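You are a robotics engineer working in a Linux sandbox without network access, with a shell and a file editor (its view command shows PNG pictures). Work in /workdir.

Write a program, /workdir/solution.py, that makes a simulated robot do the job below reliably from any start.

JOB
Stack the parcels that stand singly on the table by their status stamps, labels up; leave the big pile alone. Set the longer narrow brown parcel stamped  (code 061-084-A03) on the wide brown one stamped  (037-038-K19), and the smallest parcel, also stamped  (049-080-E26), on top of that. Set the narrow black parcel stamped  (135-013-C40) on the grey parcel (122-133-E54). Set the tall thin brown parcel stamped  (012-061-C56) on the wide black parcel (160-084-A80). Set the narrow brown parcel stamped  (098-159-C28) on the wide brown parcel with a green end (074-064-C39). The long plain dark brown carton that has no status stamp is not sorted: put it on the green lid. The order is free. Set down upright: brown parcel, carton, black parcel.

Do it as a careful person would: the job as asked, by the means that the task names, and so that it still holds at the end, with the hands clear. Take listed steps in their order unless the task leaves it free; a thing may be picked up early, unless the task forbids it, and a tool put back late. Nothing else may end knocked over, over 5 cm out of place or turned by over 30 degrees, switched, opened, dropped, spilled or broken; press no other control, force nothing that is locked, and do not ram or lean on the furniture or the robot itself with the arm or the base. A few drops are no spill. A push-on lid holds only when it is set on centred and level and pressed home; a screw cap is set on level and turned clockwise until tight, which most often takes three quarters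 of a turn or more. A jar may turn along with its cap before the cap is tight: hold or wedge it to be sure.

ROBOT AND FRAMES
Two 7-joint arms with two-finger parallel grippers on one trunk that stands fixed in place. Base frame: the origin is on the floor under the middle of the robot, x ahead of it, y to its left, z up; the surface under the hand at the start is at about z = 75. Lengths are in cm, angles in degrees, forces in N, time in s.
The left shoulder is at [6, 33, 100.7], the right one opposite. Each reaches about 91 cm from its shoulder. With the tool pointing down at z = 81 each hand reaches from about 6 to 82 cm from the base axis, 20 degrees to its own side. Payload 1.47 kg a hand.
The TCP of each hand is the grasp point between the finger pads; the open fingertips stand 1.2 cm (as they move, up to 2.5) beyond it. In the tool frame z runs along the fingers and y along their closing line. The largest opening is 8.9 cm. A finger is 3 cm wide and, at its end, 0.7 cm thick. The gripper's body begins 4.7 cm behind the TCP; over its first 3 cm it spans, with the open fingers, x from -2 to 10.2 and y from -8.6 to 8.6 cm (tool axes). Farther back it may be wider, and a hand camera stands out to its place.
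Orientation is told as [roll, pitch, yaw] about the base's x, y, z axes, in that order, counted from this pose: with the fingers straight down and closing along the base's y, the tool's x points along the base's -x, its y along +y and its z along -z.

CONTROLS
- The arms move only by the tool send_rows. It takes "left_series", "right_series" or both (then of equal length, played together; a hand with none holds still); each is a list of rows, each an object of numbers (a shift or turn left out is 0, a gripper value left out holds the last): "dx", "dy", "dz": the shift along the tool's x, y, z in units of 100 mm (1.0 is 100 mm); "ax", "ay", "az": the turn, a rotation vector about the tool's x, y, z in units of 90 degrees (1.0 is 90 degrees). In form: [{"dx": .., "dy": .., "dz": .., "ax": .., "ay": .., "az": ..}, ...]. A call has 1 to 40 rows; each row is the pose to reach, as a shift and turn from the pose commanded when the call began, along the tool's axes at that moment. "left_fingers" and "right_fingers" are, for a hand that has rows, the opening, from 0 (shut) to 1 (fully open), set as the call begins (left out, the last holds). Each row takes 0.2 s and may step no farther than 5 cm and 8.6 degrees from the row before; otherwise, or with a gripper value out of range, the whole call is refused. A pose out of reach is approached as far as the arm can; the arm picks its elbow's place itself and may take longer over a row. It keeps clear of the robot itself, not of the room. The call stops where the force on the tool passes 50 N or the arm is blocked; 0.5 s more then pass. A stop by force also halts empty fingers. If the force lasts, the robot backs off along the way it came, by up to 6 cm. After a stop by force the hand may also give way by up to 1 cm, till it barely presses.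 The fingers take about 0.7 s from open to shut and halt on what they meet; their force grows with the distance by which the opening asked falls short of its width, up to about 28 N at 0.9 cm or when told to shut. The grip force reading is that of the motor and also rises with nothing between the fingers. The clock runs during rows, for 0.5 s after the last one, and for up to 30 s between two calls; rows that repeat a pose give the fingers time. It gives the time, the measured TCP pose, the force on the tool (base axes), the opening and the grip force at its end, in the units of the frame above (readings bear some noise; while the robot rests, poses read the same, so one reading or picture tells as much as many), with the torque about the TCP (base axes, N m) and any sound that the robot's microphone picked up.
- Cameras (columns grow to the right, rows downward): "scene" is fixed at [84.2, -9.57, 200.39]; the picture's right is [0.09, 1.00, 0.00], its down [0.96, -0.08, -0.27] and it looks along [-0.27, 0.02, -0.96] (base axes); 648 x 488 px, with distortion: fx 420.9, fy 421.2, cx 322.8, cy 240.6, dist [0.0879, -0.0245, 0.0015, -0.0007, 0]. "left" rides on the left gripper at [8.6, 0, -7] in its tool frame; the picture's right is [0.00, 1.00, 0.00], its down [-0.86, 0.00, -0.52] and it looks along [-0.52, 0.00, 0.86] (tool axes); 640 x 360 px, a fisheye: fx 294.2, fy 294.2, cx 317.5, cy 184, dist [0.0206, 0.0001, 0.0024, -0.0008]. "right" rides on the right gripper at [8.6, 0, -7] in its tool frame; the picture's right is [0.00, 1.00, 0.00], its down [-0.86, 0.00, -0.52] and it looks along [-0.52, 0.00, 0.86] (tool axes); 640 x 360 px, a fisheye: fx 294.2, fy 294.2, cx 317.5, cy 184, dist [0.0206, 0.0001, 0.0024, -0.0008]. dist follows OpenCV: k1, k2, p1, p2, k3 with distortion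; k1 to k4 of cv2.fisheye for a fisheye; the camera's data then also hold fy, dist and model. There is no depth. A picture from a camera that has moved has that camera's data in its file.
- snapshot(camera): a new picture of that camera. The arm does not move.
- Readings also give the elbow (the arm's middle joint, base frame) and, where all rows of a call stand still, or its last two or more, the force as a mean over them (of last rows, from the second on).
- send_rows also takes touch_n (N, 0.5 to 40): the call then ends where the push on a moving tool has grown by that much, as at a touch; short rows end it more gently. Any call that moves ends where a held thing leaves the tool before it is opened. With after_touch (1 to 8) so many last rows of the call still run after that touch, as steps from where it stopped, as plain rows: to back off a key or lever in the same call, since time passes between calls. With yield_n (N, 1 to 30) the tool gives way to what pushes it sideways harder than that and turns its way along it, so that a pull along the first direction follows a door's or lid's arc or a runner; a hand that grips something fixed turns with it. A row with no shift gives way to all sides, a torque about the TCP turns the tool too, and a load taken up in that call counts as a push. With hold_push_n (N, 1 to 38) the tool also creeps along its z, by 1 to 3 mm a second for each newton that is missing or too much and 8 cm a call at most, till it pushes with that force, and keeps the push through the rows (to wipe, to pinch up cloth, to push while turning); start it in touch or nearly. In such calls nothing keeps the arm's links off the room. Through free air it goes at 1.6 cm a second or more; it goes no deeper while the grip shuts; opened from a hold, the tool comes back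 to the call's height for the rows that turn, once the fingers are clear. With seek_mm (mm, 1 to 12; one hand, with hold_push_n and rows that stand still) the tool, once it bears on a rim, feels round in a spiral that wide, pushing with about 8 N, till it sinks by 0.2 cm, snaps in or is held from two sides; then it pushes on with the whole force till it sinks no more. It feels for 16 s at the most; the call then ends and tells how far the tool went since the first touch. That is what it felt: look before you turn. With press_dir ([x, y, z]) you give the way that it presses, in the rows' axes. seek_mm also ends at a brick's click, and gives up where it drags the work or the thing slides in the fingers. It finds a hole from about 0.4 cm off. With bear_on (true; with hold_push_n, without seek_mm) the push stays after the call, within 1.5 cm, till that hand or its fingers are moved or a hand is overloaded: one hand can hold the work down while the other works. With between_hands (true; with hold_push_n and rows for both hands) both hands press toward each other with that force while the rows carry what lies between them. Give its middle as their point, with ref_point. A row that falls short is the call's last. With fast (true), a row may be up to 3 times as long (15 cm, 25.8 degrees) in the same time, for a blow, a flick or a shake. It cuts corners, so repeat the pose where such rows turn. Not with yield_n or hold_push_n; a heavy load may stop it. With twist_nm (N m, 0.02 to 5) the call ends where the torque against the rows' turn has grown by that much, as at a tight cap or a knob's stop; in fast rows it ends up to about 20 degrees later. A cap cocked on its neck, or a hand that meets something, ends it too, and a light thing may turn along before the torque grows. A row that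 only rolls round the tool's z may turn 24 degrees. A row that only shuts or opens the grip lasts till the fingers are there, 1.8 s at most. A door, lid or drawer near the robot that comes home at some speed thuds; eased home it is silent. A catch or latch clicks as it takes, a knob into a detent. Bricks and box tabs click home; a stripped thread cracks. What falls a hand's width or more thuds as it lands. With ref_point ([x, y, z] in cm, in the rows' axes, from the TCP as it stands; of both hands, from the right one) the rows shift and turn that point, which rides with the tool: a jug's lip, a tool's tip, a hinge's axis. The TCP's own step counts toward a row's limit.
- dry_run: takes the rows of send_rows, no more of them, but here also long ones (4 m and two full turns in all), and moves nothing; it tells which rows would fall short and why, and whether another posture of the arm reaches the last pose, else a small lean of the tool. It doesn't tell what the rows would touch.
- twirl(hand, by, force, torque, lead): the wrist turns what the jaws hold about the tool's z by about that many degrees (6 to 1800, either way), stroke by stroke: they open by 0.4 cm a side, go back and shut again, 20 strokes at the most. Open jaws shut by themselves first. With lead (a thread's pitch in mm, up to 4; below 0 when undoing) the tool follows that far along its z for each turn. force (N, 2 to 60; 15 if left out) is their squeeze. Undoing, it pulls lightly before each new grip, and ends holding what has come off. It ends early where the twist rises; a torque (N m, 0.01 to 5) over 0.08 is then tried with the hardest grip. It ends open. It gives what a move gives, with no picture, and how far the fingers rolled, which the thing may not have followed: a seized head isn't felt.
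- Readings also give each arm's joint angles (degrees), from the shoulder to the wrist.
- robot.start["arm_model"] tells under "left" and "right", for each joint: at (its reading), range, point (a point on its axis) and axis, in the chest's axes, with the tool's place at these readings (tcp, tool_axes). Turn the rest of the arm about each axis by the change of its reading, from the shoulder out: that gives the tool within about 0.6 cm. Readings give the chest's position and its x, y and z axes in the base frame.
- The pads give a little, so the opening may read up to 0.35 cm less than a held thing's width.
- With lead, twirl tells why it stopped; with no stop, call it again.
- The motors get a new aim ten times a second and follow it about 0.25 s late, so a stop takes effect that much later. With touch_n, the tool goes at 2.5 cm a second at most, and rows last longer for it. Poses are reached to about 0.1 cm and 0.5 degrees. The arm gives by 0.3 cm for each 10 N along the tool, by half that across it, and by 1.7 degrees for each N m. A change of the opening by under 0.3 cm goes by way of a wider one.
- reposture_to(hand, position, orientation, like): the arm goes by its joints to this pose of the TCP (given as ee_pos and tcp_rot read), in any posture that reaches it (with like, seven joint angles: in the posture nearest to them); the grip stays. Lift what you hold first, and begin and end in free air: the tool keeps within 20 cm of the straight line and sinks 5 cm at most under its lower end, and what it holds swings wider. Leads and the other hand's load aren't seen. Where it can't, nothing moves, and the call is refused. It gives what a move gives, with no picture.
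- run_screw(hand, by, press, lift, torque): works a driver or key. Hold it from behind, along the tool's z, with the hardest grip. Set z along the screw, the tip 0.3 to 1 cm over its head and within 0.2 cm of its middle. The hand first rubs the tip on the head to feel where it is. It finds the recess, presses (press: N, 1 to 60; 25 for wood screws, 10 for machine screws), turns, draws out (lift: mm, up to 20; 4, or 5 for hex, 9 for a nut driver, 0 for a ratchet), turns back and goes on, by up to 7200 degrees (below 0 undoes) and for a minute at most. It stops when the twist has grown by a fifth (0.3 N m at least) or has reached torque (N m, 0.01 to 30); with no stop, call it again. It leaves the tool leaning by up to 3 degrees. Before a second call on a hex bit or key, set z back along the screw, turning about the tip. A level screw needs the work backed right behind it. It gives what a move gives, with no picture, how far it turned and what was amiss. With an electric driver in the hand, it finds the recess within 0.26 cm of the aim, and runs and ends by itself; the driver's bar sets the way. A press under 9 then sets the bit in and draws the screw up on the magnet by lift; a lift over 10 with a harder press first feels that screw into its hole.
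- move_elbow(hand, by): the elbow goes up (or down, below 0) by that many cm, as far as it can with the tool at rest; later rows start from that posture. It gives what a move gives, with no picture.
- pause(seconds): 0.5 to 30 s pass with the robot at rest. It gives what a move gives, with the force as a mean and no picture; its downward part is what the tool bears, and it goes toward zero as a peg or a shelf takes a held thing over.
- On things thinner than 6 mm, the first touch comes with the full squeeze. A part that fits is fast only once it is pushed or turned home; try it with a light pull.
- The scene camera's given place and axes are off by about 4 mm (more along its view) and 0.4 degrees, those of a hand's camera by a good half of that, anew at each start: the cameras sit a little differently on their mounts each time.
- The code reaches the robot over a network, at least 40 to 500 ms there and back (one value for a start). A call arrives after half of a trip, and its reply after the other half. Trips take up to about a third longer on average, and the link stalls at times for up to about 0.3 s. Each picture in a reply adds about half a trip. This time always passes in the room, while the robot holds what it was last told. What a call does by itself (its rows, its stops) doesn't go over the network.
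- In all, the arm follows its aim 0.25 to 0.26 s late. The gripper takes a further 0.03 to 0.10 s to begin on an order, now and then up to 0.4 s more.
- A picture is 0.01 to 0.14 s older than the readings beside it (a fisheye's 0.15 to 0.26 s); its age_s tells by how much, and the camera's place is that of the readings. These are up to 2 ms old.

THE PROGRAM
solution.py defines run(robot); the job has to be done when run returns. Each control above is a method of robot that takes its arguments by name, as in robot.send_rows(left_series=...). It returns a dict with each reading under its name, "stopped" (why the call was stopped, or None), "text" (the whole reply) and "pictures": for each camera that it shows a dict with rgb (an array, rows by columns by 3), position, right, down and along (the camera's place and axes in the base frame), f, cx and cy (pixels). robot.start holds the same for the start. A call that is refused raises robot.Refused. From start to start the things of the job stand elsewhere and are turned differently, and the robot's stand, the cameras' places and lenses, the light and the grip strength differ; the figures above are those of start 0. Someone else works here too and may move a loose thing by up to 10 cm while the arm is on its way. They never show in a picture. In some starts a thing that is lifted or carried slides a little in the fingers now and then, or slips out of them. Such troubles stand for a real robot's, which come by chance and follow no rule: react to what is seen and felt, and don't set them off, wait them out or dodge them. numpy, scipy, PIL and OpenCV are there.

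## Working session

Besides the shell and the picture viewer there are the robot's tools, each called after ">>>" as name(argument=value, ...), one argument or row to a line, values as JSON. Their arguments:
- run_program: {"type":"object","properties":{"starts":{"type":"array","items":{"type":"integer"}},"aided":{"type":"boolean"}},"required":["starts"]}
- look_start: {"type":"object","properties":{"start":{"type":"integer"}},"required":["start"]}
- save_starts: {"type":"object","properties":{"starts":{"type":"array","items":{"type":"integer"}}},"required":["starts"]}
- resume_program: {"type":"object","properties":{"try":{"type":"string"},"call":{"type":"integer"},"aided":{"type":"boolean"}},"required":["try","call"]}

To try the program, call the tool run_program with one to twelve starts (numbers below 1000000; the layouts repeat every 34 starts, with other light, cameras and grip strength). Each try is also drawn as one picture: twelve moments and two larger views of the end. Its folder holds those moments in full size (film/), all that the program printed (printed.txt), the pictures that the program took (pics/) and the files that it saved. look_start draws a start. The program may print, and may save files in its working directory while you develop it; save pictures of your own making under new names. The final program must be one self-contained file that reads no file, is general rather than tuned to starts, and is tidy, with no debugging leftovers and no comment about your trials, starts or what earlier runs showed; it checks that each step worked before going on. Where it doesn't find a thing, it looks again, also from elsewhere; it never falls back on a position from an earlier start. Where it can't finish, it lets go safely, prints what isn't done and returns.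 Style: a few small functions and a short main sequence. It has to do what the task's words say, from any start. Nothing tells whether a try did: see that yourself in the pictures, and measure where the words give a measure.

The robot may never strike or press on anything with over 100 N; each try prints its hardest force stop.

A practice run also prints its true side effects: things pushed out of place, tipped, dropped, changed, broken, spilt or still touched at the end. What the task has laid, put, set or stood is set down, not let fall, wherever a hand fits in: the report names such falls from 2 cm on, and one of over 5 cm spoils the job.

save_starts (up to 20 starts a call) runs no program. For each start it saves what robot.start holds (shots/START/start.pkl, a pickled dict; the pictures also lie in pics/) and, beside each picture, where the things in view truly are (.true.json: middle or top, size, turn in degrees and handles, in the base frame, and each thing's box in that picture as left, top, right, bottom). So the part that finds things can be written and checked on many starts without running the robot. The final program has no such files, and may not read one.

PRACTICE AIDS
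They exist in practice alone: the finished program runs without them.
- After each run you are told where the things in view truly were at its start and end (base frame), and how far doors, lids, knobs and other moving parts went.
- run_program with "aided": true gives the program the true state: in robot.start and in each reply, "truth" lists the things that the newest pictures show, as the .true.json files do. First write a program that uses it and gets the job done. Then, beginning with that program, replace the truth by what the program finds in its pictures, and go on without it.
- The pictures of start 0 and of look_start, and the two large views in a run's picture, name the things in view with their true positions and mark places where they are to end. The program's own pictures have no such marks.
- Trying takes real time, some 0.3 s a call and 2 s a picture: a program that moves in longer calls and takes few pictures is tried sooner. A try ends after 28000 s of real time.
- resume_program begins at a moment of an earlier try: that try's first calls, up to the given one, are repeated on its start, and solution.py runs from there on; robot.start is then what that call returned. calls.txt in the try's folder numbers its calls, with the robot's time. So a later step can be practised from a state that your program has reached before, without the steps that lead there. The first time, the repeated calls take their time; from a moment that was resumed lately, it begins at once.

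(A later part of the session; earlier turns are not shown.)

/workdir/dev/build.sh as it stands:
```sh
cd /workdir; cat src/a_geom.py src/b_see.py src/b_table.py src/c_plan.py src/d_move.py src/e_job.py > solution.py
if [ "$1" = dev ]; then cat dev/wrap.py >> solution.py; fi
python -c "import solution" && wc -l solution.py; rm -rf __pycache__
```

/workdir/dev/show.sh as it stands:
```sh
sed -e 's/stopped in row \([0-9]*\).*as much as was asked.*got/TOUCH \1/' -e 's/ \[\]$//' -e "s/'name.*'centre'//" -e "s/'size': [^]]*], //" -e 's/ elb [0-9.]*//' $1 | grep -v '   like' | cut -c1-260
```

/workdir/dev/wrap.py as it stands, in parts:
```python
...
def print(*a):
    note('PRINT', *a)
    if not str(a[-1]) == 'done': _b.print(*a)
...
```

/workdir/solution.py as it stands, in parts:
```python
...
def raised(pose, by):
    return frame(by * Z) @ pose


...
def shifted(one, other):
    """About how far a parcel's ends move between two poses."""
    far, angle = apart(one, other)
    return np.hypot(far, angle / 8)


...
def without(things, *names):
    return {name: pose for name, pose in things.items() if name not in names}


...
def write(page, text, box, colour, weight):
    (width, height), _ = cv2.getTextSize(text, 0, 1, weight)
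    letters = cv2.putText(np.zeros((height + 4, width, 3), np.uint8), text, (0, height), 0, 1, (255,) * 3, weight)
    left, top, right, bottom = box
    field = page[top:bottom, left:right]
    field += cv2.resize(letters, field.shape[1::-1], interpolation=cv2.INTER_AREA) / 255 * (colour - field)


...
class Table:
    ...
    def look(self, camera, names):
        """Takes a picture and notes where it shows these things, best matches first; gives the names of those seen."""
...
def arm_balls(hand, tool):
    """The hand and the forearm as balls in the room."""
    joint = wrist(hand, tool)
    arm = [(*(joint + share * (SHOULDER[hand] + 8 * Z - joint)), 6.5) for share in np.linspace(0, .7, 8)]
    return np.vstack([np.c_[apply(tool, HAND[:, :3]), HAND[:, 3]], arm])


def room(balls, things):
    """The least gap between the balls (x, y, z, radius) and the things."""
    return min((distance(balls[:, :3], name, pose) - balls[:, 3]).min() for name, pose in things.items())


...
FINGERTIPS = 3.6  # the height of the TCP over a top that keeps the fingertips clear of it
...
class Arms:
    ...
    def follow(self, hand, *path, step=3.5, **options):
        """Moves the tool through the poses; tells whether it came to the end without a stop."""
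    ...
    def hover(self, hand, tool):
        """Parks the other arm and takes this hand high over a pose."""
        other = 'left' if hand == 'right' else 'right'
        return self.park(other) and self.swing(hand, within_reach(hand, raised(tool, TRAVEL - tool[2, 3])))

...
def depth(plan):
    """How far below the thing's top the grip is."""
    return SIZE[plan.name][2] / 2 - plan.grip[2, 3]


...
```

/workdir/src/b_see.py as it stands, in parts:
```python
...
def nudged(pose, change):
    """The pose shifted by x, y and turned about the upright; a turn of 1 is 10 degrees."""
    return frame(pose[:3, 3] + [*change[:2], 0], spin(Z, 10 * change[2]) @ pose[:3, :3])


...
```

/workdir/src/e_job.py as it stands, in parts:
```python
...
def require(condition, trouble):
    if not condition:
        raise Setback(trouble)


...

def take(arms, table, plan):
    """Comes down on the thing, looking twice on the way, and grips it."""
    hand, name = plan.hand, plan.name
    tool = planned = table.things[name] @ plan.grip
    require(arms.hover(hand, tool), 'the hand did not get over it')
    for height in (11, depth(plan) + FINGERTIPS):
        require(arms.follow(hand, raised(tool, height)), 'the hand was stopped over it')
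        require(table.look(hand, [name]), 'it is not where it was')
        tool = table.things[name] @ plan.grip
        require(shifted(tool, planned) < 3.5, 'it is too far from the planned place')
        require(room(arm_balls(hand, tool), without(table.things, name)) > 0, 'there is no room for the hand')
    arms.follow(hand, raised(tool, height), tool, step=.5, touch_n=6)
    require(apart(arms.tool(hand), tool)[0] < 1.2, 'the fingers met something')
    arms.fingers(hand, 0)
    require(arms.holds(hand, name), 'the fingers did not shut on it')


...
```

```bash
cd /workdir; bash dev/show.sh runs/018_start153/log.txt | cut -c1-260 | awk '/PLAN carton/{c++} c>=1' | head -42; grep -n -i -E 'stop|force' runs/018_start153/calls.txt | grep -v -i touch | head
```

```text
PLAN carton lid right cost 4.9 lean 33 [-1.5  0.   1.5] from [ 27.1 -39.2  78.8] to [ 89.5 -33.6  80.4]
swing t184 r [27.84, -40.54, 112.01] err 0.01 0.3 F [0.1, -1.0, 0.0] gap 8.88 q [0, -27, -26, 116, 9, 115, -139] 
follow t186 r [27.76, -40.52, 91.27] err 0.08 0.5 F [0.1, 0.5, 0.9] gap 8.88 q [0, -22, -32, 145, 6, 82, -150] 
  look right 0.3s carton:71/0.6
follow t188 r [28.36, -40.49, 86.13] err 0.10 0.1 F [0.6, -0.5, 0.2] gap 8.88 q [3, -13, -33, 148, 7, 73, -158] 
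  look right 0.3s carton:45(MOVED 1.9)/6.5!ERR
follow t192 r [29.69, -38.95, 80.31] err 0.12 0.2 F [0.0, 0.2, 0.4] gap 8.88 q [6, -1, -32, 149, 16, 63, -164] 
fingers t194 r [29.71, -38.97, 80.34] err 0.00 0.0 F [-0.3, -0.4, 2.6] gap 6.9 q [6, -1, -32, 149, 15, 63, -164] 
  look scene 0.6s A80:94/0.5 C28:89/0.2 C39:89/0.5 C40:94/0.4 C56:95/0.4 E26:90/0.6 E54:92/0.8 lid:95/0.8
follow t198 r [29.66, -38.98, 95.07] err 0.11 0.0 F [-0.3, 0.3, -1.9] gap 6.87 q [4, -21, -29, 139, 7, 88, -150] 
follow t202 r [57.73, -28.01, 87.36] err 8.88 19.8 F [-0.7, 1.0, 0.4] gap 6.87 q [14, 11, -17, 126, 51, 42, -106] stopped in row 18 (right hand): the force on the tool passed its limit at 50 N (the readings are from after the stop); the commanded pose is now t
follow t206 r [29.78, -39.31, 95.09] err 0.25 0.3 F [0.4, -0.8, -2.3] gap 6.87 q [3, -21, -28, 138, 7, 88, -151] 
follow t222 r [29.73, -39.08, 81.83] err 3.99 0.1 F [-0.1, -0.1, -2.1] gap 6.87 q [5, -4, -31, 149, 13, 65, -162] TOUCH 10
PRINT carton: it had to be put back
fingers t224 r [29.81, -39.09, 81.84] err 0.00 0.0 F [0.3, 0.7, -0.5] gap 8.89 q [5, -4, -31, 148, 14, 65, -162] 
follow t228 r [29.73, -39.13, 111.97] err 0.09 0.1 F [-0.3, -0.6, 0.2] gap 8.89 q [5, -23, -26, 113, 9, 115, -142] 
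swing t231 r [17.44, -57.53, 115.71] err 0.07 0.1 F [-0.3, -0.3, 0.0] gap 8.89 q [-66, -36, 1, 118, 0, 99, 0] 
  look scene 1.7s A80:94/0.5 C28:88/0.2 C39:89/0.5 C40:95/0.4 C56:95/0.4 E26:90/0.6 E54:93/0.8 carton:64/0.7 lid:95/0.8
PLAN carton lid right cost 5.0 lean 33 [-1.5  0.   1.5] from [ 33.2 -43.6  78.8] to [ 89.5 -33.6  80.4]
swing t237 r [34.07, -44.79, 112.03] err 0.04 0.1 F [0.4, -0.8, -0.2] gap 8.89 q [-4, -9, -27, 101, 11, 117, -152] 
follow t240 r [34.06, -44.94, 91.21] err 0.16 0.2 F [0.0, 0.0, 0.1] gap 8.89 q [-4, -3, -28, 129, 11, 84, -161] 
  look right 0.3s carton:63/0.6
follow t242 r [34.03, -44.87, 86.14] err 0.07 0.3 F [0.0, 0.3, -0.3] gap 8.89 q [-4, 3, -27, 133, 13, 76, -165] 
  look right 0.3s carton:65/0.1
follow t246 r [34.42, -45.26, 80.25] err 0.05 0.4 F [0.4, 0.2, -0.7] gap 8.89 q [-2, 12, -30, 134, 18, 68, -171] 
fingers t248 r [34.46, -45.27, 80.32] err 0.00 0.0 F [0.2, 0.5, -0.2] gap 6.88 q [-2, 12, -30, 134, 18, 68, -171] 
  look scene 0.5s A80:94/0.5 C28:88/0.2 C39:89/0.5 C40:94/0.4 C56:95/0.4 E26:90/0.6 E54:92/0.8 lid:95/0.8
follow t251 r [34.41, -45.28, 87.8] err 0.03 0.4 F [0.4, -0.5, -2.2] gap 6.88 q [-2, 2, -30, 131, 12, 79, -165] 
follow t256 r [68.9, -24.32, 87.73] err 0.25 0.3 F [0.1, -0.2, -1.7] gap 6.88 q [20, 25, -15, 110, 55, 28, -76] 
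  look scene 0.3s lid:91/0.8
follow t260 r [88.14, -33.56, 87.71] err 0.19 0.2 F [0.2, -0.1, -2.9] gap 6.88 q [16, 64, -32, 53, 41, 38, -17] 
follow t268 r [88.04, -33.68, 82.03] err 2.53 0.1 F [1.3, -0.4, -1.0] gap 6.88 q [14, 68, -30, 53, 41, 33, -18] TOUCH 11
PRINT carton: test: set it down once more
fingers t269 r [88.08, -33.65, 82.01] err 0.00 0.0 F [0.5, -0.4, -0.2] gap 8.86 q [14, 68, -30, 53, 41, 33, -18] 
follow t273 r [83.0, -33.62, 111.95] err 0.09 0.0 F [0.3, 0.2, 0.0] gap 8.86 q [14, 45, -35, 44, 29, 63, -10] 
swing t275 r [17.37, -57.43, 115.68] err 0.06 0.3 F [-0.3, 0.2, -0.6] gap 8.86 q [-66, -37, 1, 118, 1, 99, -1] 
  look scene 2.4s A80:94/0.5 C28:88/0.2 C39:89/0.5 C40:95/0.4 C56:95/0.4 E26:90/0.6 E54:93/0.8 carton:86/0.8 lid:--
PLAN carton lid right cost 3.2 lean 33 [-1.5  0.   1.5] from [ 88.7 -33.7  80.4] to [ 89.5 -33.6  80.4]
swing t281 r [83.17, -33.6, 111.89] err 0.14 0.3 F [0.2, 0.2, -0.1] gap 8.86 q [-1, 42, 0, 44, 1, 61, -1] 
follow t283 r [87.19, -33.87, 93.08] err 0.16 0.4 F [0.4, -0.1, 0.5] gap 8.86 q [0, 53, 0, 58, 1, 36, -1] 
  look right 0.1s carton:87/0.3
follow t285 r [88.24, -33.59, 87.84] err 0.13 0.2 F [-0.4, 0.0, 0.0] gap 8.86 q [0, 60, -1, 54, 1, 34, 0] 
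```

View /workdir/runs/018_start153/film.png

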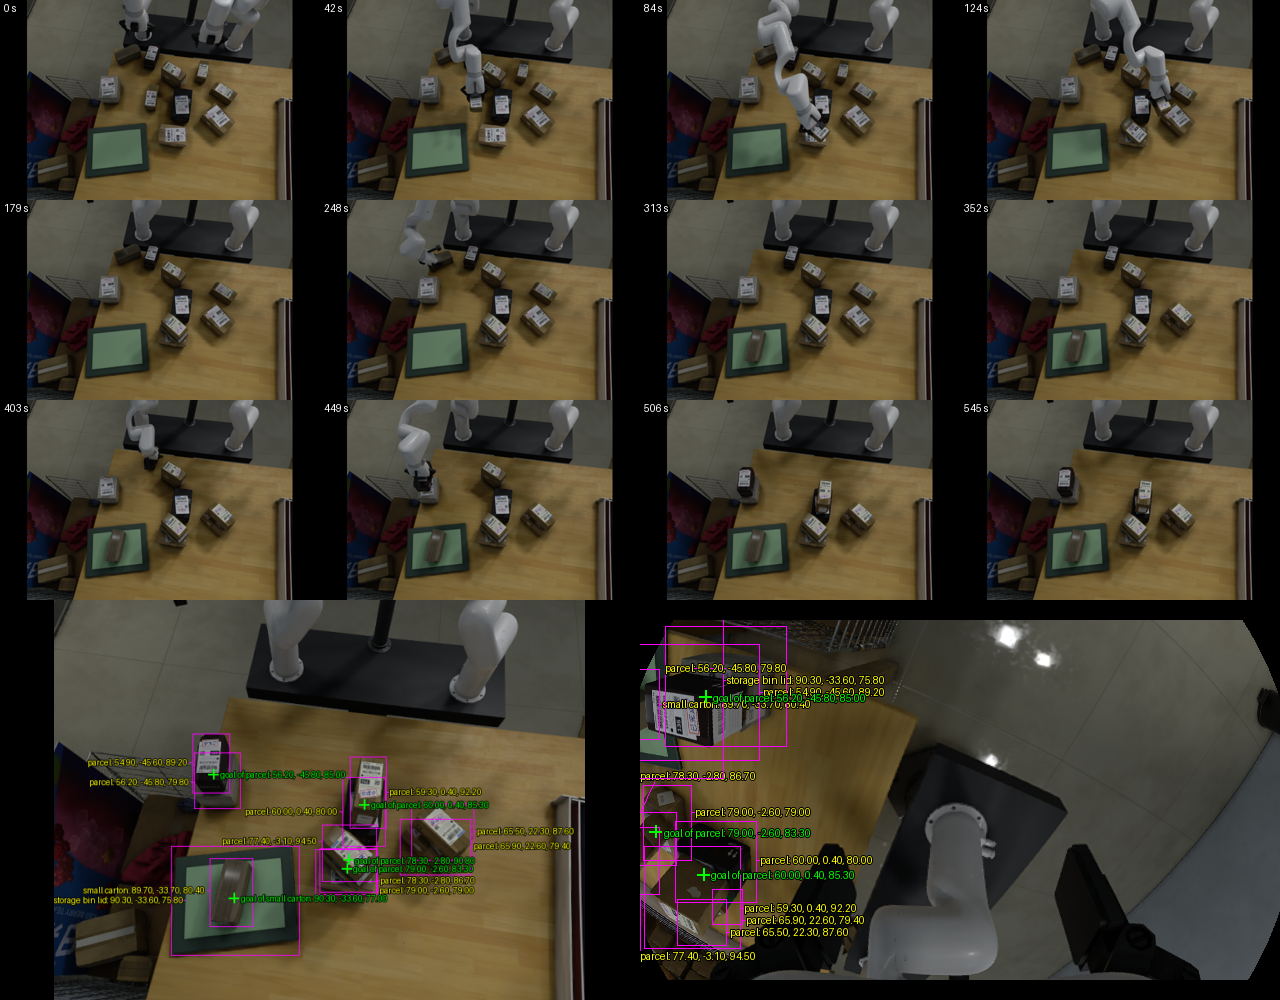

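```bash
cd /workdir; python - <<'E'
import glob,re,collections
rows=[]
for d in sorted(glob.glob('runs/*/log.txt')):
    if d<'runs/013': continue
    prev=None
    for l in open(d).read().split('\n'):
        m=re.match(r'\s+look (left|right) \S+ (\w+):(\d+|--)(\(MOVED [\d.]+\))?/?([\d.]+)?',l)
        if m:
            rows.append((m.group(2),m.group(3),m.group(5),d[5:-8],prev if prev and prev[0]==m.group(2) else None,m.group(4)))
            prev=(m.group(2),m.group(3))
        elif l.startswith('PLAN'): prev=None
c=[r for r in rows if r[0]=='carton']
print(len(c)); print(sorted(int(r[1]) for r in c if r[1]!='--' and r[2] and float(r[2])<1.3))
print([r for r in c if r[1]=='--' or not r[2] or float(r[2])>=1.0 or int(r[1])<60])
p=[r for r in rows if r[0]!='carton']
print(len(p)); print(sorted(int(r[1]) for r in p if r[1]!='--' and r[2] and float(r[2])<1.3)[:30])
print([r for r in p if r[1]!='--' and (not r[2] or float(r[2])>=1.0)])
E
ls runs/018_start153/pics | head -60 | tr '\n' ' '
```

```text
152
[49, 55, 55, 55, 56, 60, 60, 60, 61, 62, 62, 62, 62, 62, 63, 63, 63, 63, 64, 65, 65, 65, 65, 65, 66, 66, 66, 66, 66, 67, 67, 67, 67, 68, 69, 70, 70, 71, 71, 71, 71, 71, 72, 72, 72, 72, 73, 73, 73, 73, 73, 74, 74, 74, 74, 74, 74, 74, 74, 74, 74, 75, 75, 75, 75, 75, 75, 76, 76, 76, 76, 76, 77, 77, 77, 77, 77, 77, 78, 78, 78, 78, 78, 78, 78, 78, 78, 78, 78, 78, 78, 79, 79, 79, 79, 79, 79, 80, 80, 80, 80, 80, 80, 80, 80, 80, 80, 80, 81, 81, 81, 81, 81, 81, 81, 81, 81, 82, 82, 82, 82, 82, 82, 82, 83, 83, 83, 84, 84, 84, 84, 84, 84, 85, 85, 86, 86, 86, 87, 87, 87, 87]
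[('carton', '62', '1.1', '014_start115', None, None), ('carton', '64', '1.9', '014_start116', ('carton', '73'), '(MOVED 5.7)'), ('carton', '56', '0.3', '014_start116', None, None), ('carton', '49', '0.3', '014_start116', ('carton', '56'), None), ('carton', '55', '0.1', '014_start118', None, None), ('carton', '--', None, '014_start120', ('carton', '73'), None), ('carton', '--', None, '014_start120', None, None), ('carton', '--', None, '014_start120', None, None), ('carton', '--', None, '014_start120', None, None), ('carton', '--', None, '014_start121', ('carton', '76'), None), ('carton', '62', '1.1', '015_start115', None, None), ('carton', '60', '1.0', '015_start183', ('carton', '72'), None), ('carton', '55', '0.3', '016_start139', ('carton', '60'), None), ('carton', '51', '3.4', '016_start141', ('carton', '76'), '(MOVED 3.9)'), ('carton', '65', '1.4', '016_start145', ('carton', '76'), None), ('carton', '52', '3.8', '017_start150', ('carton', '73'), '(MOVED 6.2)'), ('carton', '45', '6.5', '018_start153', ('carton', '71'), '(MOVED 1.9)'), ('carton', '55', '0.6', '018_start155', ('carton', '60'), None)]
666
[62, 68, 70, 70, 70, 71, 71, 71, 72, 72, 73, 73, 73, 73, 73, 73, 73, 74, 74, 74, 74, 75, 76, 76, 76, 76, 76, 76, 76, 76]
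[('A03', '89', '1.1', '013_start104', ('A03', '93'), '(MOVED 5.1)'), ('E26', '83', '1.0', '014_start137', ('E26', '92'), '(MOVED 6.2)'), ('E26', '90', '3.8', '016_start147', None, None)]
000_left.json 000_left.png 000_right.json 000_right.png 000_scene.json 000_scene.png 004_scene.json 004_scene.png 005_scene.json 005_scene.png 009_right.json 009_right.png 011_right.json 011_right.png 015_scene.json 015_scene.png 020_scene.json 020_scene.png 030_scene.json 030_scene.png 034_right.json 034_right.png 036_right.json 036_right.png 040_scene.json 040_scene.png 044_scene.json 044_scene.png 053_scene.json 053_scene.png 057_right.json 057_right.png 059_right.json 059_right.png 063_scene.json 063_scene.png 068_scene.json 068_scene.png 077_scene.json 077_scene.png 081_right.json 081_right.png 083_right.json 083_right.png 086_scene.json 086_scene.png 090_scene.json 090_scene.png 098_scene.json 098_scene.png 101_right.json 101_right.png 103_right.json 103_right.png 107_scene.json 107_scene.png 121_scene.json 121_scene.png 124_right.json 124_right.png 
```

```bash
cd /workdir; cat dev/common.py | head -40; cat runs/018_start153/pics/103_right.json; python - <<'E'
import cv2,numpy as np
a=cv2.imread('runs/018_start153/pics/101_right.png');b=cv2.imread('runs/018_start153/pics/103_right.png')
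cv2.imwrite('/tmp/v.png',np.clip(np.hstack([a,b])*1.4,0,255).astype('uint8'))
E
```

```text
import json,pickle,numpy as np
SZ={'A03':(15,7.2,7.5),'K19':(16.5,10.6,8),'E26':(13,6.8,8),'carton':(17,7,7.5),'lid':(27.2,35.2,1.7),'C40':(15,7.4,9),'E54':(15,11,9.7),'C56':(15,7,14.5),'A80':(18.5,11,10),'C28':(14.5,7.2,7.5),'C39':(16,11,8.9)}
def named(things):
    o={}
    for t in things:
        for n,s in SZ.items():
            if np.allclose(s,t['size'],atol=.06): o[n]=t
    return o
def truth(s):
    o={}
    for c in ('left','right','scene'):
        o.update(named(json.load(open(f'/workdir/shots/{s}/pics/000_{c}.true.json'))['things']))
    return o
def start(s): return pickle.load(open(f'/workdir/shots/{s}/start.pkl','rb'))
import cv2
def project(cam,P):
    P=np.asarray(P,float)-cam['position']
    x,y,z=P@cam['right'],P@cam['down'],P@cam['along']
    k=cam['dist']
    if cam['model']=='fisheye':
        r=np.hypot(x,y)+1e-9; t=np.arctan2(r,z); t2=t*t
        s=t*(1+t2*(k[0]+t2*(k[1]+t2*(k[2]+t2*k[3]))))/r
        u,v=x*s,y*s
    else:
        a,b=x/z,y/z; r2=a*a+b*b; s=1+r2*(k[0]+r2*(k[1]+r2*k[4]))
        u=a*s+2*k[2]*a*b+k[3]*(r2+2*a*a); v=b*s+k[2]*(r2+2*b*b)+2*k[3]*a*b
    return np.stack([cam['f']*u+cam['cx'],cam['fy']*v+cam['cy']],-1)
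def top(cam,t,ppc=12,half=(11,8)):
    a=np.radians(t['yaw']); ex=np.array([np.cos(a),np.sin(a),0]); ey=np.array([-np.sin(a),np.cos(a),0])
    u,v=np.meshgrid(np.arange(-half[0],half[0],1/ppc)+.5/ppc,np.arange(-half[1],half[1],1/ppc)+.5/ppc)
    c=np.array([*t['centre'][:2],t['foot_top_z'][1]])
    uv=project(cam,c+u[...,None]*ex-v[...,None]*ey).astype(np.float32)
    return cv2.remap(cam['rgb'],uv[...,0],uv[...,1],cv2.INTER_CUBIC)
def load(f):
    c=json.load(open(f[:-4]+'.json')); c={k:(np.array(v) if isinstance(v,list) else v) for k,v in c.items()}; c['rgb']=cv2.imread(f)[...,::-1].copy(); return c
import glob,os
def shots(run):
    """(file, truth) of each snapshot of an aided run"""
    T=json.load(open(run+'/truths.json')); fs=sorted(glob.glob(run+'/pics/*.png'),key=lambda f:int(os.path.basename(f).split('_')[0]))
    out=[(f,named(T[0])) for f in fs[:3]]+[(f,named(t)) for f,t in zip(fs[3:],T[1:])]
{"position": [26.29, -37.65, 96.78], "right": [0.8113, 0.5846, -0.0009], "down": [0.5843, -0.8109, -0.0311], "along": [-0.019, 0.0248, -0.9995], "f": 294.2, "cx": 317.5, "cy": 184.0, "fy": 294.2, "dist": [0.0206, 0.0001, 0.0024, -0.0008], "model": "fisheye", "age_s": 0.196}
```

View /tmp/v.png

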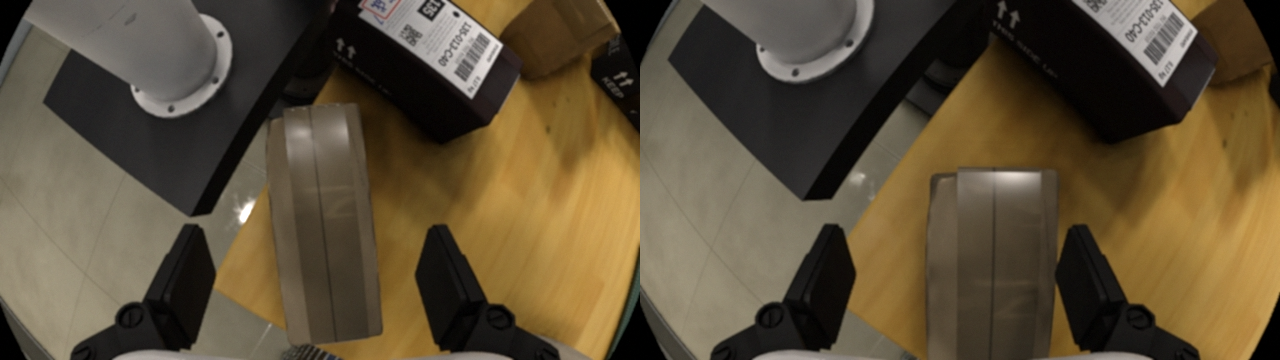

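```bash
cd /workdir; python - <<'E'
p='src/e_job.py'; s=open(p).read()
i=s.index('def take('); j=s.index('    arms.follow(hand, raised(tool, height), tool')
s=s[:i]+'''def take(arms, table, plan):
    """Comes down on the thing and grips it; each of two looks on the way has to bear out the one before."""
    hand, name = plan.hand, plan.name
    tool = table.things[name] @ plan.grip
    require(arms.hover(hand, tool), 'the hand did not get over it')
    for height, tolerance in ((11, 3.5), (depth(plan) + FINGERTIPS, 1.5)):
        require(arms.follow(hand, raised(tool, height)), 'the hand was stopped over it')
        require(table.look(hand, [name]), "the hand's camera does not show it")
        aim, tool = tool, table.things[name] @ plan.grip
        require(shifted(tool, aim) < tolerance, 'it is not where it was')
        require(room(arm_balls(hand, tool), without(table.things, name)) > 0, 'there is no room for the hand')
'''+s[j:]
open(p,'w').write(s)
E
bash dev/build.sh; python -m pyflakes solution.py 2>&1 | head; grep -n -i -E 'truth|open\(|debug|trial|start [0-9]|test' solution.py; sed -n '1,32p' solution.py; sed -n '/^# ---- Keeping track/,/^# ---- Choosing/p' solution.py; sed -n '/^# ---- The job/,$p' solution.py; grep -n -B3 '^# ----' solution.py | head -60
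```

```text
928 solution.py
python3.13: No module named pyflakes
360:            trial = nudged(pose, change)
361:            return -outline_likeness(picture, tint, name, trial[:3, :3], trial[None, :3, 3], margin)[0]
596:        if cv2.pointPolygonTest(area, (x, y), True) > 0:
671:    """Both arms, with the latest readings."""
804:    outside = np.array([max(0, -cv2.pointPolygonTest(area, place[:2], True)) for place in places])
"""Stacks the single parcels by their labels and puts the plain carton on the green lid.

The things are found by fitting drawings of their tops (for the carton: its outline) to the pictures.
One thing at a time is gripped from above, carried low and set down by touch; a new look at the table
then tells whether that worked and what is left to do. Lengths are in cm, poses are 4 x 4 matrices.
"""
import functools
import itertools
from collections import namedtuple

import cv2
import numpy as np
from scipy.optimize import minimize
from scipy.spatial.transform import Rotation

# ---- The things (parcels go by the ends of their codes) and their geometry ----

GOES_ON = {'A03': 'K19', 'E26': 'A03', 'carton': 'lid', 'C28': 'C39', 'C40': 'E54', 'C56': 'A80'}
SIZE = {name: np.array(size, float) for name, size in {
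    'A03': (15, 7.2, 7.5), 'E26': (13, 6.8, 8), 'K19': (16.5, 10.6, 8),
    'C28': (14.5, 7.2, 7.5), 'C39': (16, 11, 8.9),
    'C40': (15, 7.4, 9), 'E54': (15, 11, 9.7),
    'C56': (15, 7, 14.5), 'A80': (18.5, 11, 10),
    'carton': (17, 7, 7.5), 'lid': (35.2, 27.2, 1.7)}.items()}
TABLE = 75.0
X, Y, Z = np.eye(3)
ENDS = np.eye(4), np.diag([-1., -1, 1, 1])  # a box as it is, and turned end for end


def spin(axis, degrees):
    return cv2.Rodrigues(np.radians(degrees) * axis)[0]

# ---- Keeping track of the table ----

CLEAR = .8  # the likeness of a top that is in full view and well fitted


def faces(picture, name, pose):
    """Whether the camera looks down steeply enough on the thing's top to tell its place."""
    top = pose[:3, 3] + SIZE[name] * Z / 2
    return shows(picture, top) and (picture['position'] - top)[2] > .35 * np.linalg.norm(picture['position'] - top)


def fit(picture, name, pose):
    return (fit_outline if name == 'carton' else fit_top)(picture, name, pose)


def places(picture, things):
    """Where to search for a lost thing, as (middle, reach, floor): the table in view and the tops that may be covered."""
    far = (TABLE - picture['position'][2]) / picture['along'][2]
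    yield (picture['position'] + far * picture['along'])[:2], min(far, 70), TABLE
    for name, pose in things.items():
        if faces(picture, name, pose) and (name == 'lid' or fit(picture, name, pose)[0] < CLEAR):
            yield pose[:2, 3], SIZE[name][0] / 2, top_of(name, pose)


def sightings(picture, name, things):
    """Where the picture shows a thing, as (likeness, pose); a new place has to match better than the last one."""
    search, enough = (search_outline, .5) if name == 'carton' else (search_top, .75)
    last = things.get(name)
    if last is None:
        found, areas = [], places(picture, things)
    elif faces(picture, name, last):
        found = [fit(picture, name, last)]
        areas = [(last[:2, 3], 13, floor_of(name, last))] if found[0][0] < CLEAR else []
    else:
        return
    for likeness, pose in found + [fit(picture, name, pose) for area in areas for pose in search(picture, name, *area)]:
        if last is not None and name not in TOPS and pose[:3, 0] @ last[:3, 0] < 0:
            pose = pose @ ENDS[1]
        if likeness > enough - .15 * (last is not None and shifted(pose, last) < 3):
            yield likeness, pose


def plausible(name, pose, things):
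    """Whether a thing could stand so: on something, and not within another thing."""
    others = without(things, name).items()
    carried = floor_of(name, pose) < TABLE + .5 or any(rests_on(name, pose, *other, 1.15) for other in others)
    return carried and all(distance(pose[:3, 3], *other) > 2.5 for other in others)


class Table:
    """Where the things stand, as far as the pictures have shown."""

    def __init__(self, robot):
        self.robot, self.things, self.scene_offset = robot, {}, np.zeros(3)
        self.unsettled = set()  # things that have yet to be set down gently, wherever they stand

    def stacked(self, name, base, share):
        return {name, base} <= set(self.things) and rests_on(name, self.things[name], base, self.things[base], share)

    def done(self, name):
        base = GOES_ON.get(name)
        return base is None or name not in self.unsettled and self.stacked(name, base, .6) and self.done(base)

    def covered(self, name):
        return any(self.stacked(other, name, 1.15) for other in self.things)

    def uncovered(self):
        return {name for name in self.things if not self.covered(name)}

    def lost(self):
        return set(SIZE) - set(self.things)

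    def forget(self, *names):
        self.things = without(self.things, *names)

    def look(self, camera, names):
        """Takes a picture and notes where it shows these things, best matches first; gives the names of those seen."""
        picture, seen = dict(self.robot.snapshot(camera=camera)['pictures'][camera]), set()
        picture['position'] = picture['position'] + self.scene_offset * (camera == 'scene')
        found = [(-likeness, name, pose) for name in names for likeness, pose in sightings(picture, name, self.things)]
        for _, name, pose in cheapest(found):
            if name not in seen and not self.covered(name) and plausible(name, pose, self.things):
                self.things[name] = pose
                seen.add(name)
        return seen

    def unchanged(self, names):
        """Whether none of these things shows at a new place; the carton's outline is vague when an arm hides a part."""
        before = dict(self.things)
        seen = self.look('scene', names)
        return all(shifted(self.things[name], before[name]) < (5 if name == 'carton' else 2) for name in seen)

    def align(self, pictures):
        """Learns how far the scene camera is off from what the hands' cameras show."""
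        errors = [(pose - self.things[name])[:3, 3] for picture in pictures for name in self.things
                  for _, pose in sightings(picture, name, self.things)]
        if errors:
            self.scene_offset = np.median(errors, 0)


# ---- Choosing a hand, a grip and a seat ----
# ---- The job ----

ATTEMPTS = 8  # for each thing


class Setback(Exception):
    """A step did not go as planned; the hand carries nothing."""


def require(condition, trouble):
    if not condition:
        raise Setback(trouble)


def survey(arms, table):
    """Finds every uncovered thing anew: from above with the arms parked, then from the hands' cameras."""
    for hand in SIDE:
        arms.park(hand)
    seen = table.look('scene', table.uncovered() | table.lost())
    table.forget(*table.uncovered() - seen)
    if table.lost():
        table.look('scene', table.lost())
    for hand, x in itertools.product(('right', 'left'), (35, 65)):
        if table.lost() and arms.hover(hand, frame([x, 25 * SIDE[hand], TRAVEL], spin(Y, -30) @ CAMERA_AHEAD)):
            table.look(hand, table.lost())


def next_plan(table, tried):
    """A plan for the first thing that is free to be moved, shunning grips that were tried before."""
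    for name, base in GOES_ON.items():
        free = name in table.uncovered() and (base in table.uncovered() or table.stacked(name, base, 1.15))
        if free and table.done(base) and not table.done(name) and len(tried[name]) < ATTEMPTS:
            start = table.things[name]
            options = cheapest((plan.cost + 2 * sum(shifted(start @ plan.grip, tool) < 2 for tool in tried[name]), plan)
                               for plan in plans(name, table.things))
            if options:
                tried[name].append(start @ options[0][1].grip)
                return options[0][1]


def take(arms, table, plan):
    """Comes down on the thing and grips it; each of two looks on the way has to bear out the one before."""
    hand, name = plan.hand, plan.name
    tool = table.things[name] @ plan.grip
    require(arms.hover(hand, tool), 'the hand did not get over it')
    for height, tolerance in ((11, 3.5), (depth(plan) + FINGERTIPS, 1.5)):
        require(arms.follow(hand, raised(tool, height)), 'the hand was stopped over it')
        require(table.look(hand, [name]), "the hand's camera does not show it")
        aim, tool = tool, table.things[name] @ plan.grip
        require(shifted(tool, aim) < tolerance, 'it is not where it was')
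        require(room(arm_balls(hand, tool), without(table.things, name)) > 0, 'there is no room for the hand')
    arms.follow(hand, raised(tool, height), tool, step=.5, touch_n=6)
    require(apart(arms.tool(hand), tool)[0] < 1.2, 'the fingers met something')
    arms.fingers(hand, 0)
    require(arms.holds(hand, name), 'the fingers did not shut on it')


def deliver(arms, table, plan, path):
    """Lifts the load, looks once more at its base on the way, and stands it there; tells whether it did."""
    hand, halt = plan.hand, max(1, sum(apart(tool, path[-1])[0] > 20 for tool in path))
    near = arms.follow(hand, path[0], step=2) and arms.follow(hand, *path[:halt], step=2.5)
    if arms.now['stopped'] or not table.unchanged({plan.base} & set(table.things)):
        return False
    over = near and arms.follow(hand, *path[halt:], step=2.5)
    if not over and not arms.now['stopped']:  # the joints have run out
        over = arms.retrace(hand, path) and arms.vault(hand, path[-1])
    return over and arms.lower(hand, plan.goal @ plan.grip)


def put_back(arms, hand, path, origin):
    """Stands the load where it came from or, failing that, on what is under it."""
    if not (arms.retrace(hand, path) or arms.vault(hand, path[0])):
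        origin = raised(arms.tool(hand), (origin - arms.tool(hand))[2, 3])
    arms.lower(hand, origin)


def carry(arms, table, plan):
    """Takes the gripped thing to its goal; if that fails, back to where it was."""
    hand, name, origin = plan.hand, plan.name, arms.tool(plan.hand)
    require(table.unchanged(table.uncovered() - {name}), 'something else has been moved')
    path = carry_path(plan, table.things[name], table.things)
    require(arms.reaches(hand, path + [plan.goal @ plan.grip]), 'the way is out of reach')
    delivered = deliver(arms, table, plan, path)
    require(arms.holds(hand, name), 'it slipped')
    if not delivered:
        put_back(arms, hand, path, origin)
        raise Setback('it had to be put back')
    table.things[name] = plan.goal
    table.unsettled.discard(name)


def run(robot):
    arms, table, tried = Arms(robot), Table(robot), {name: [] for name in GOES_ON}
    for hand in SIDE:
        arms.park(hand)
    table.look('scene', SIZE)
    table.align([robot.start['pictures'][hand] for hand in SIDE])
    survey(arms, table)
    while plan := next_plan(table, tried):
        try:
            take(arms, table, plan)
            carry(arms, table, plan)
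        except Setback as trouble:
            print(f'{plan.name}: {trouble}')
            table.forget(plan.name)
            table.unsettled.add(plan.name)
        arms.let_go(plan.hand)
        survey(arms, table)
    for name, base in GOES_ON.items():
        print(f'{name} on {base}:', 'done' if table.done(name) else 'NOT DONE')
13-from scipy.optimize import minimize
14-from scipy.spatial.transform import Rotation
15-
16:# ---- The things (parcels go by the ends of their codes) and their geometry ----
--
98-    return sorted((option for option in options if option[0] < np.inf), key=lambda option: option[0])
99-
100-
101:# ---- What the things look like ----
--
169-    return top
170-
171-
172:# ---- Finding things in pictures ----
--
379-    return distinct([pose for _, pose in cheapest(peaks)], 2 + int(reach / 20))
380-
381-
382:# ---- Keeping track of the table ----
--
479-            self.scene_offset = np.median(errors, 0)
480-
481-
482:# ---- Choosing a hand, a grip and a seat ----
--
636-
637-
638-
639:# ---- Moving the arms ----
--
816-    return cheapest(route(plan, start, things, *way) for way in ways)[0][1]
817-
818-
819:# ---- The job ----
```

```bash
cd /workdir; python - <<'E'
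s=open('src/c_plan.py').read().rstrip('\n')+'\n'; open('src/c_plan.py','w').write(s)
s=open('src/b_see.py').read().replace("trial = nudged(pose, change)","moved = nudged(pose, change)").replace("trial[:3, :3], trial[None, :3, 3]","moved[:3, :3], moved[None, :3, 3]"); open('src/b_see.py','w').write(s)
E
bash dev/build.sh; grep -n -B3 '^# ---- Moving' solution.py; grep -c trial solution.py; cp solution.py dev/final_v1.py; md5sum solution.py
```

```text
926 solution.py
634-    return cheapest(found)
635-
636-
637:# ---- Moving the arms ----
0
edfb4fc0665f0c5e63c7832765028d89  solution.py
```

>>> run_program(
  starts=[20,21,22,23,24,25,26],
  aided=false,
)

```text
start 20: the program ran to its end; ended at 326 s after 139 calls; force stops 0; side effects: none; picture: runs/019_start20/film.png
truly, at the start (base frame, cm): parcel middle [51.5, -18.0, 78.7], turned -101.0 degrees; parcel middle [79.0, 2.6, 79.0], turned -90.0 degrees; parcel middle [27.5, 16.8, 79.0], turned 4.0 degrees; small carton middle [33.1, -39.3, 78.7], turned -61.0 degrees; storage bin lid middle [90.4, -32.6, 75.8], turned -127.0 degrees; parcel middle [37.1, -20.0, 79.5], turned -39.0 degrees; parcel middle [50.9, -38.9, 79.8], turned -29.0 degrees; parcel middle [42.9, 1.0, 82.2], turned -70.0 degrees; parcel middle [61.3, 5.9, 80.0], turned -109.0 degrees; parcel middle [35.1, 38.2, 78.7], turned 61.0 degrees; parcel middle [59.3, 32.8, 79.4], turned -37.0 degrees
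truly, at the end (base frame, cm): parcel middle [78.8, 2.7, 86.7], turned -53.0 degrees; parcel middle [79.0, 2.6, 79.0], turned -90.0 degrees; parcel middle [78.8, 2.8, 94.5], turned 126.0 degrees; small carton middle [87.3, -32.7, 80.4], turned 171.0 degrees; storage bin lid middle [90.4, -32.6, 75.8], turned -127.0 degrees; parcel middle [50.8, -38.6, 89.2], turned -29.0 degrees; parcel middle [50.9, -38.9, 79.8], turned -29.0 degrees; parcel middle [61.3, 5.9, 92.2], turned -110.0 degrees; parcel middle [61.3, 5.9, 80.0], turned -109.0 degrees; parcel middle [59.6, 32.9, 87.6], turned -37.0 degrees; parcel middle [59.3, 32.8, 79.4], turned -37.0 degrees
A03: it is not where it was
C28: it slipped
A03 on K19: done
E26 on A03: done
carton on lid: done
C28 on C39: done
C40 on E54: done
C56 on A80: done

start 21: the program ran to its end; ended at 338 s after 145 calls; force stops 0; side effects: none; picture: runs/019_start21/film.png
truly, at the start (base frame, cm): parcel middle [56.0, -8.4, 78.7], turned -11.0 degrees; parcel middle [81.6, 0.4, 79.0], turned 37.0 degrees; parcel middle [34.7, 10.3, 79.0], turned 63.0 degrees; small carton middle [29.1, -38.1, 78.7], turned 61.0 degrees; storage bin lid middle [81.4, -39.1, 75.8], turned 9.0 degrees; parcel middle [32.6, -21.4, 79.5], turned 173.0 degrees; parcel middle [50.1, -38.6, 79.8], turned 117.0 degrees; parcel middle [28.0, -5.9, 82.2], turned 27.0 degrees; parcel middle [59.8, 5.8, 80.0], turned -7.0 degrees; parcel middle [30.0, 31.0, 78.7], turned 40.0 degrees; parcel middle [62.3, 23.2, 79.4], turned 163.0 degrees
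truly, at the end (base frame, cm): parcel middle [81.7, 0.2, 86.7], turned 38.0 degrees; parcel middle [81.6, 0.4, 79.0], turned 37.0 degrees; parcel middle [81.5, 0.2, 94.5], turned 38.0 degrees; small carton middle [81.3, -39.5, 80.4], turned 135.0 degrees; storage bin lid middle [81.4, -39.1, 75.8], turned 9.0 degrees; parcel middle [50.0, -39.0, 89.2], turned 117.0 degrees; parcel middle [50.1, -38.6, 79.8], turned 117.0 degrees; parcel middle [59.3, 5.9, 92.2], turned -8.0 degrees; parcel middle [59.8, 5.8, 80.0], turned -7.0 degrees; parcel middle [62.4, 23.1, 87.6], turned -17.0 degrees; parcel middle [62.3, 23.2, 79.4], turned 163.0 degrees
A03: it is not where it was
A03 on K19: done
E26 on A03: done
carton on lid: done
C28 on C39: done
C40 on E54: done
C56 on A80: done

start 22: the program ran to its end; ended at 300 s after 127 calls; force stops 0; side effects: none; picture: runs/019_start22/film.png
truly, at the start (base frame, cm): parcel middle [53.9, -22.1, 78.7], turned 7.0 degrees; parcel middle [72.2, -8.1, 79.0], turned 77.0 degrees; parcel middle [41.7, 4.9, 79.0], turned 27.0 degrees; small carton middle [30.8, -49.6, 78.7], turned 94.0 degrees; storage bin lid middle [85.6, -38.7, 75.8], turned -82.0 degrees; parcel middle [32.2, -26.3, 79.5], turned -154.0 degrees; parcel middle [55.1, -49.2, 79.8], turned -33.0 degrees; parcel middle [35.3, -11.2, 82.2], turned 154.0 degrees; parcel middle [58.2, -3.7, 80.0], turned 90.0 degrees; parcel middle [28.3, 24.4, 78.7], turned 158.0 degrees; parcel middle [62.6, 20.5, 79.4], turned -162.0 degrees
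truly, at the end (base frame, cm): parcel middle [72.2, -8.0, 86.7], turned 77.0 degrees; parcel middle [72.2, -8.1, 79.0], turned 77.0 degrees; parcel middle [72.0, -7.7, 94.5], turned 77.0 degrees; small carton middle [85.4, -38.9, 80.4], turned 7.0 degrees; storage bin lid middle [85.6, -38.7, 75.8], turned -82.0 degrees; parcel middle [55.1, -49.5, 89.2], turned 146.0 degrees; parcel middle [55.1, -49.2, 79.8], turned -33.0 degrees; parcel middle [58.2, -3.6, 92.2], turned 89.0 degrees; parcel middle [58.2, -3.7, 80.0], turned 90.0 degrees; parcel middle [62.1, 20.2, 87.6], turned -161.0 degrees; parcel middle [62.6, 20.5, 79.4], turned -162.0 degrees
A03: it is not where it was
A03 on K19: done
E26 on A03: done
carton on lid: done
C28 on C39: done
C40 on E54: done
C56 on A80: done

start 23: the program ran to its end; ended at 341 s after 137 calls; force stops 0; side effects: none; picture: runs/019_start23/film.png
truly, at the start (base frame, cm): parcel middle [57.2, -1.1, 78.7], turned 98.0 degrees; parcel middle [81.9, 10.8, 79.0], turned -82.0 degrees; parcel middle [45.9, 23.8, 79.0], turned 112.0 degrees; small carton middle [37.2, -27.3, 78.7], turned -155.0 degrees; storage bin lid middle [101.3, -15.8, 75.8], turned -82.0 degrees; parcel middle [42.0, -9.3, 79.5], turned 0.0 degrees; parcel middle [61.2, -21.8, 79.8], turned -30.0 degrees; parcel middle [42.0, 6.7, 82.2], turned 0.0 degrees; parcel middle [65.0, 13.7, 80.0], turned 0.0 degrees; parcel middle [41.8, 49.1, 78.7], turned -65.0 degrees; parcel middle [72.8, 38.4, 79.4], turned -145.0 degrees
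truly, at the end (base frame, cm): parcel middle [81.0, 11.7, 87.8], turned 156.0 degrees; parcel middle [81.9, 10.8, 79.0], turned -82.0 degrees; parcel middle [81.5, 12.1, 95.5], turned 156.0 degrees; small carton middle [95.2, -16.4, 80.4], turned 9.0 degrees; storage bin lid middle [101.3, -15.8, 75.8], turned -82.0 degrees; parcel middle [61.4, -21.5, 89.2], turned -30.0 degrees; parcel middle [61.2, -21.8, 79.8], turned -30.0 degrees; parcel middle [64.7, 14.0, 92.2], turned 1.0 degrees; parcel middle [65.0, 13.7, 80.0], turned 0.0 degrees; parcel middle [72.6, 38.8, 87.6], turned 36.0 degrees; parcel middle [72.8, 38.4, 79.4], turned -145.0 degrees
A03 on K19: done
E26 on A03: done
carton on lid: done
C28 on C39: done
C40 on E54: done
C56 on A80: done

start 24: the program ran to its end; ended at 268 s after 119 calls; force stops 0; side effects: none; picture: runs/019_start24/film.png
truly, at the start (base frame, cm): parcel middle [57.5, -2.5, 78.7], turned -68.0 degrees; parcel middle [82.9, 13.0, 79.0], turned -90.0 degrees; parcel middle [35.1, 33.1, 79.0], turned 134.0 degrees; small carton middle [42.3, -33.3, 78.7], turned -81.0 degrees; storage bin lid middle [92.7, -27.8, 75.8], turned 130.0 degrees; parcel middle [30.4, -5.5, 79.5], turned 173.0 degrees; parcel middle [58.3, -25.5, 79.8], turned -165.0 degrees; parcel middle [30.8, 10.7, 82.2], turned -56.0 degrees; parcel middle [63.9, 16.0, 80.0], turned 0.0 degrees; parcel middle [51.2, 45.8, 78.7], turned -172.0 degrees; parcel middle [70.0, 35.9, 79.4], turned -126.0 degrees
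truly, at the end (base frame, cm): parcel middle [82.5, 12.8, 86.7], turned -35.0 degrees; parcel middle [82.9, 13.0, 79.0], turned -90.0 degrees; parcel middle [82.1, 12.7, 94.5], turned -34.0 degrees; small carton middle [89.6, -27.8, 80.4], turned -167.0 degrees; storage bin lid middle [92.7, -27.8, 75.8], turned 130.0 degrees; parcel middle [58.0, -25.8, 89.2], turned -167.0 degrees; parcel middle [58.3, -25.5, 79.8], turned -165.0 degrees; parcel middle [63.6, 15.6, 92.2], turned 0.0 degrees; parcel middle [63.9, 16.0, 80.0], turned 0.0 degrees; parcel middle [70.0, 35.5, 87.6], turned -125.0 degrees; parcel middle [70.0, 35.9, 79.4], turned -126.0 degrees
A03 on K19: done
E26 on A03: done
carton on lid: done
C28 on C39: done
C40 on E54: done
C56 on A80: done

start 25: the program ran to its end; ended at 435 s after 181 calls; force stops 0; side effects: none; picture: runs/019_start25/film.png
truly, at the start (base frame, cm): parcel middle [57.0, -13.7, 78.7], turned 0.0 degrees; parcel middle [81.4, 3.1, 79.0], turned 104.0 degrees; parcel middle [42.4, 9.0, 79.0], turned 97.0 degrees; small carton middle [38.4, -33.8, 78.7], turned 177.0 degrees; storage bin lid middle [91.5, -31.3, 75.8], turned -114.0 degrees; parcel middle [40.1, -19.3, 79.5], turned -121.0 degrees; parcel middle [56.4, -30.8, 79.8], turned -92.0 degrees; parcel middle [27.7, -1.1, 82.2], turned 92.0 degrees; parcel middle [63.0, 5.0, 80.0], turned 104.0 degrees; parcel middle [33.9, 28.9, 78.7], turned -6.0 degrees; parcel middle [66.8, 26.0, 79.4], turned 99.0 degrees
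truly, at the end (base frame, cm): parcel middle [81.0, 2.8, 86.7], turned -22.0 degrees; parcel middle [81.4, 3.1, 79.0], turned 104.0 degrees; parcel middle [80.4, 2.8, 94.5], turned 157.0 degrees; small carton middle [88.2, -31.6, 80.4], turned 155.0 degrees; storage bin lid middle [91.5, -31.3, 75.8], turned -114.0 degrees; parcel middle [55.9, -31.0, 89.2], turned -92.0 degrees; parcel middle [56.4, -30.8, 79.8], turned -92.0 degrees; parcel middle [62.8, 4.7, 92.2], turned 104.0 degrees; parcel middle [63.0, 5.0, 80.0], turned 104.0 degrees; parcel middle [66.4, 25.9, 87.6], turned -81.0 degrees; parcel middle [66.8, 26.0, 79.4], turned 99.0 degrees
carton: the fingers met something
carton: the hand's camera does not show it
carton: the fingers met something
carton: the hand's camera does not show it
carton: the fingers met something
A03 on K19: done
E26 on A03: done
carton on lid: done
C28 on C39: done
C40 on E54: done
C56 on A80: done

start 26: the program ran to its end; ended at 504 s after 223 calls; force stops 0; side effects: none; picture: runs/019_start26/film.png
truly, at the start (base frame, cm): parcel middle [56.1, -14.6, 78.7], turned -159.0 degrees; parcel middle [88.0, 1.6, 79.0], turned -154.0 degrees; parcel middle [42.2, 17.0, 79.0], turned -120.0 degrees; small carton middle [28.6, -29.9, 78.7], turned -22.0 degrees; storage bin lid middle [80.9, -36.1, 75.8], turned 179.0 degrees; parcel middle [37.0, -17.1, 79.5], turned 0.0 degrees; parcel middle [54.9, -31.5, 79.8], turned -48.0 degrees; parcel middle [34.8, -0.7, 82.2], turned 151.0 degrees; parcel middle [64.7, 8.6, 80.0], turned -75.0 degrees; parcel middle [38.5, 35.3, 78.7], turned 100.0 degrees; parcel middle [62.2, 30.2, 79.4], turned 81.0 degrees
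truly, at the end (base frame, cm): parcel middle [87.3, 1.3, 86.7], turned 26.0 degrees; parcel middle [88.0, 1.6, 79.0], turned -154.0 degrees; parcel middle [86.9, 1.2, 94.5], turned -171.0 degrees; small carton middle [79.8, -36.1, 80.4], turned 178.0 degrees; storage bin lid middle [80.9, -36.1, 75.8], turned 179.0 degrees; parcel middle [54.9, -31.5, 89.2], turned -48.0 degrees; parcel middle [54.9, -31.5, 79.8], turned -48.0 degrees; parcel middle [64.4, 8.4, 92.2], turned 105.0 degrees; parcel middle [64.7, 8.6, 80.0], turned -75.0 degrees; parcel middle [61.9, 29.7, 87.6], turned -99.0 degrees; parcel middle [62.2, 30.2, 79.4], turned 81.0 degrees
E26: it is not where it was
carton: the way is out of reach
carton: the way is out of reach
carton: the way is out of reach
carton: the way is out of reach
carton: the way is out of reach
carton: the way is out of reach
A03 on K19: done
E26 on A03: done
carton on lid: done
C28 on C39: done
C40 on E54: done
C56 on A80: done
```

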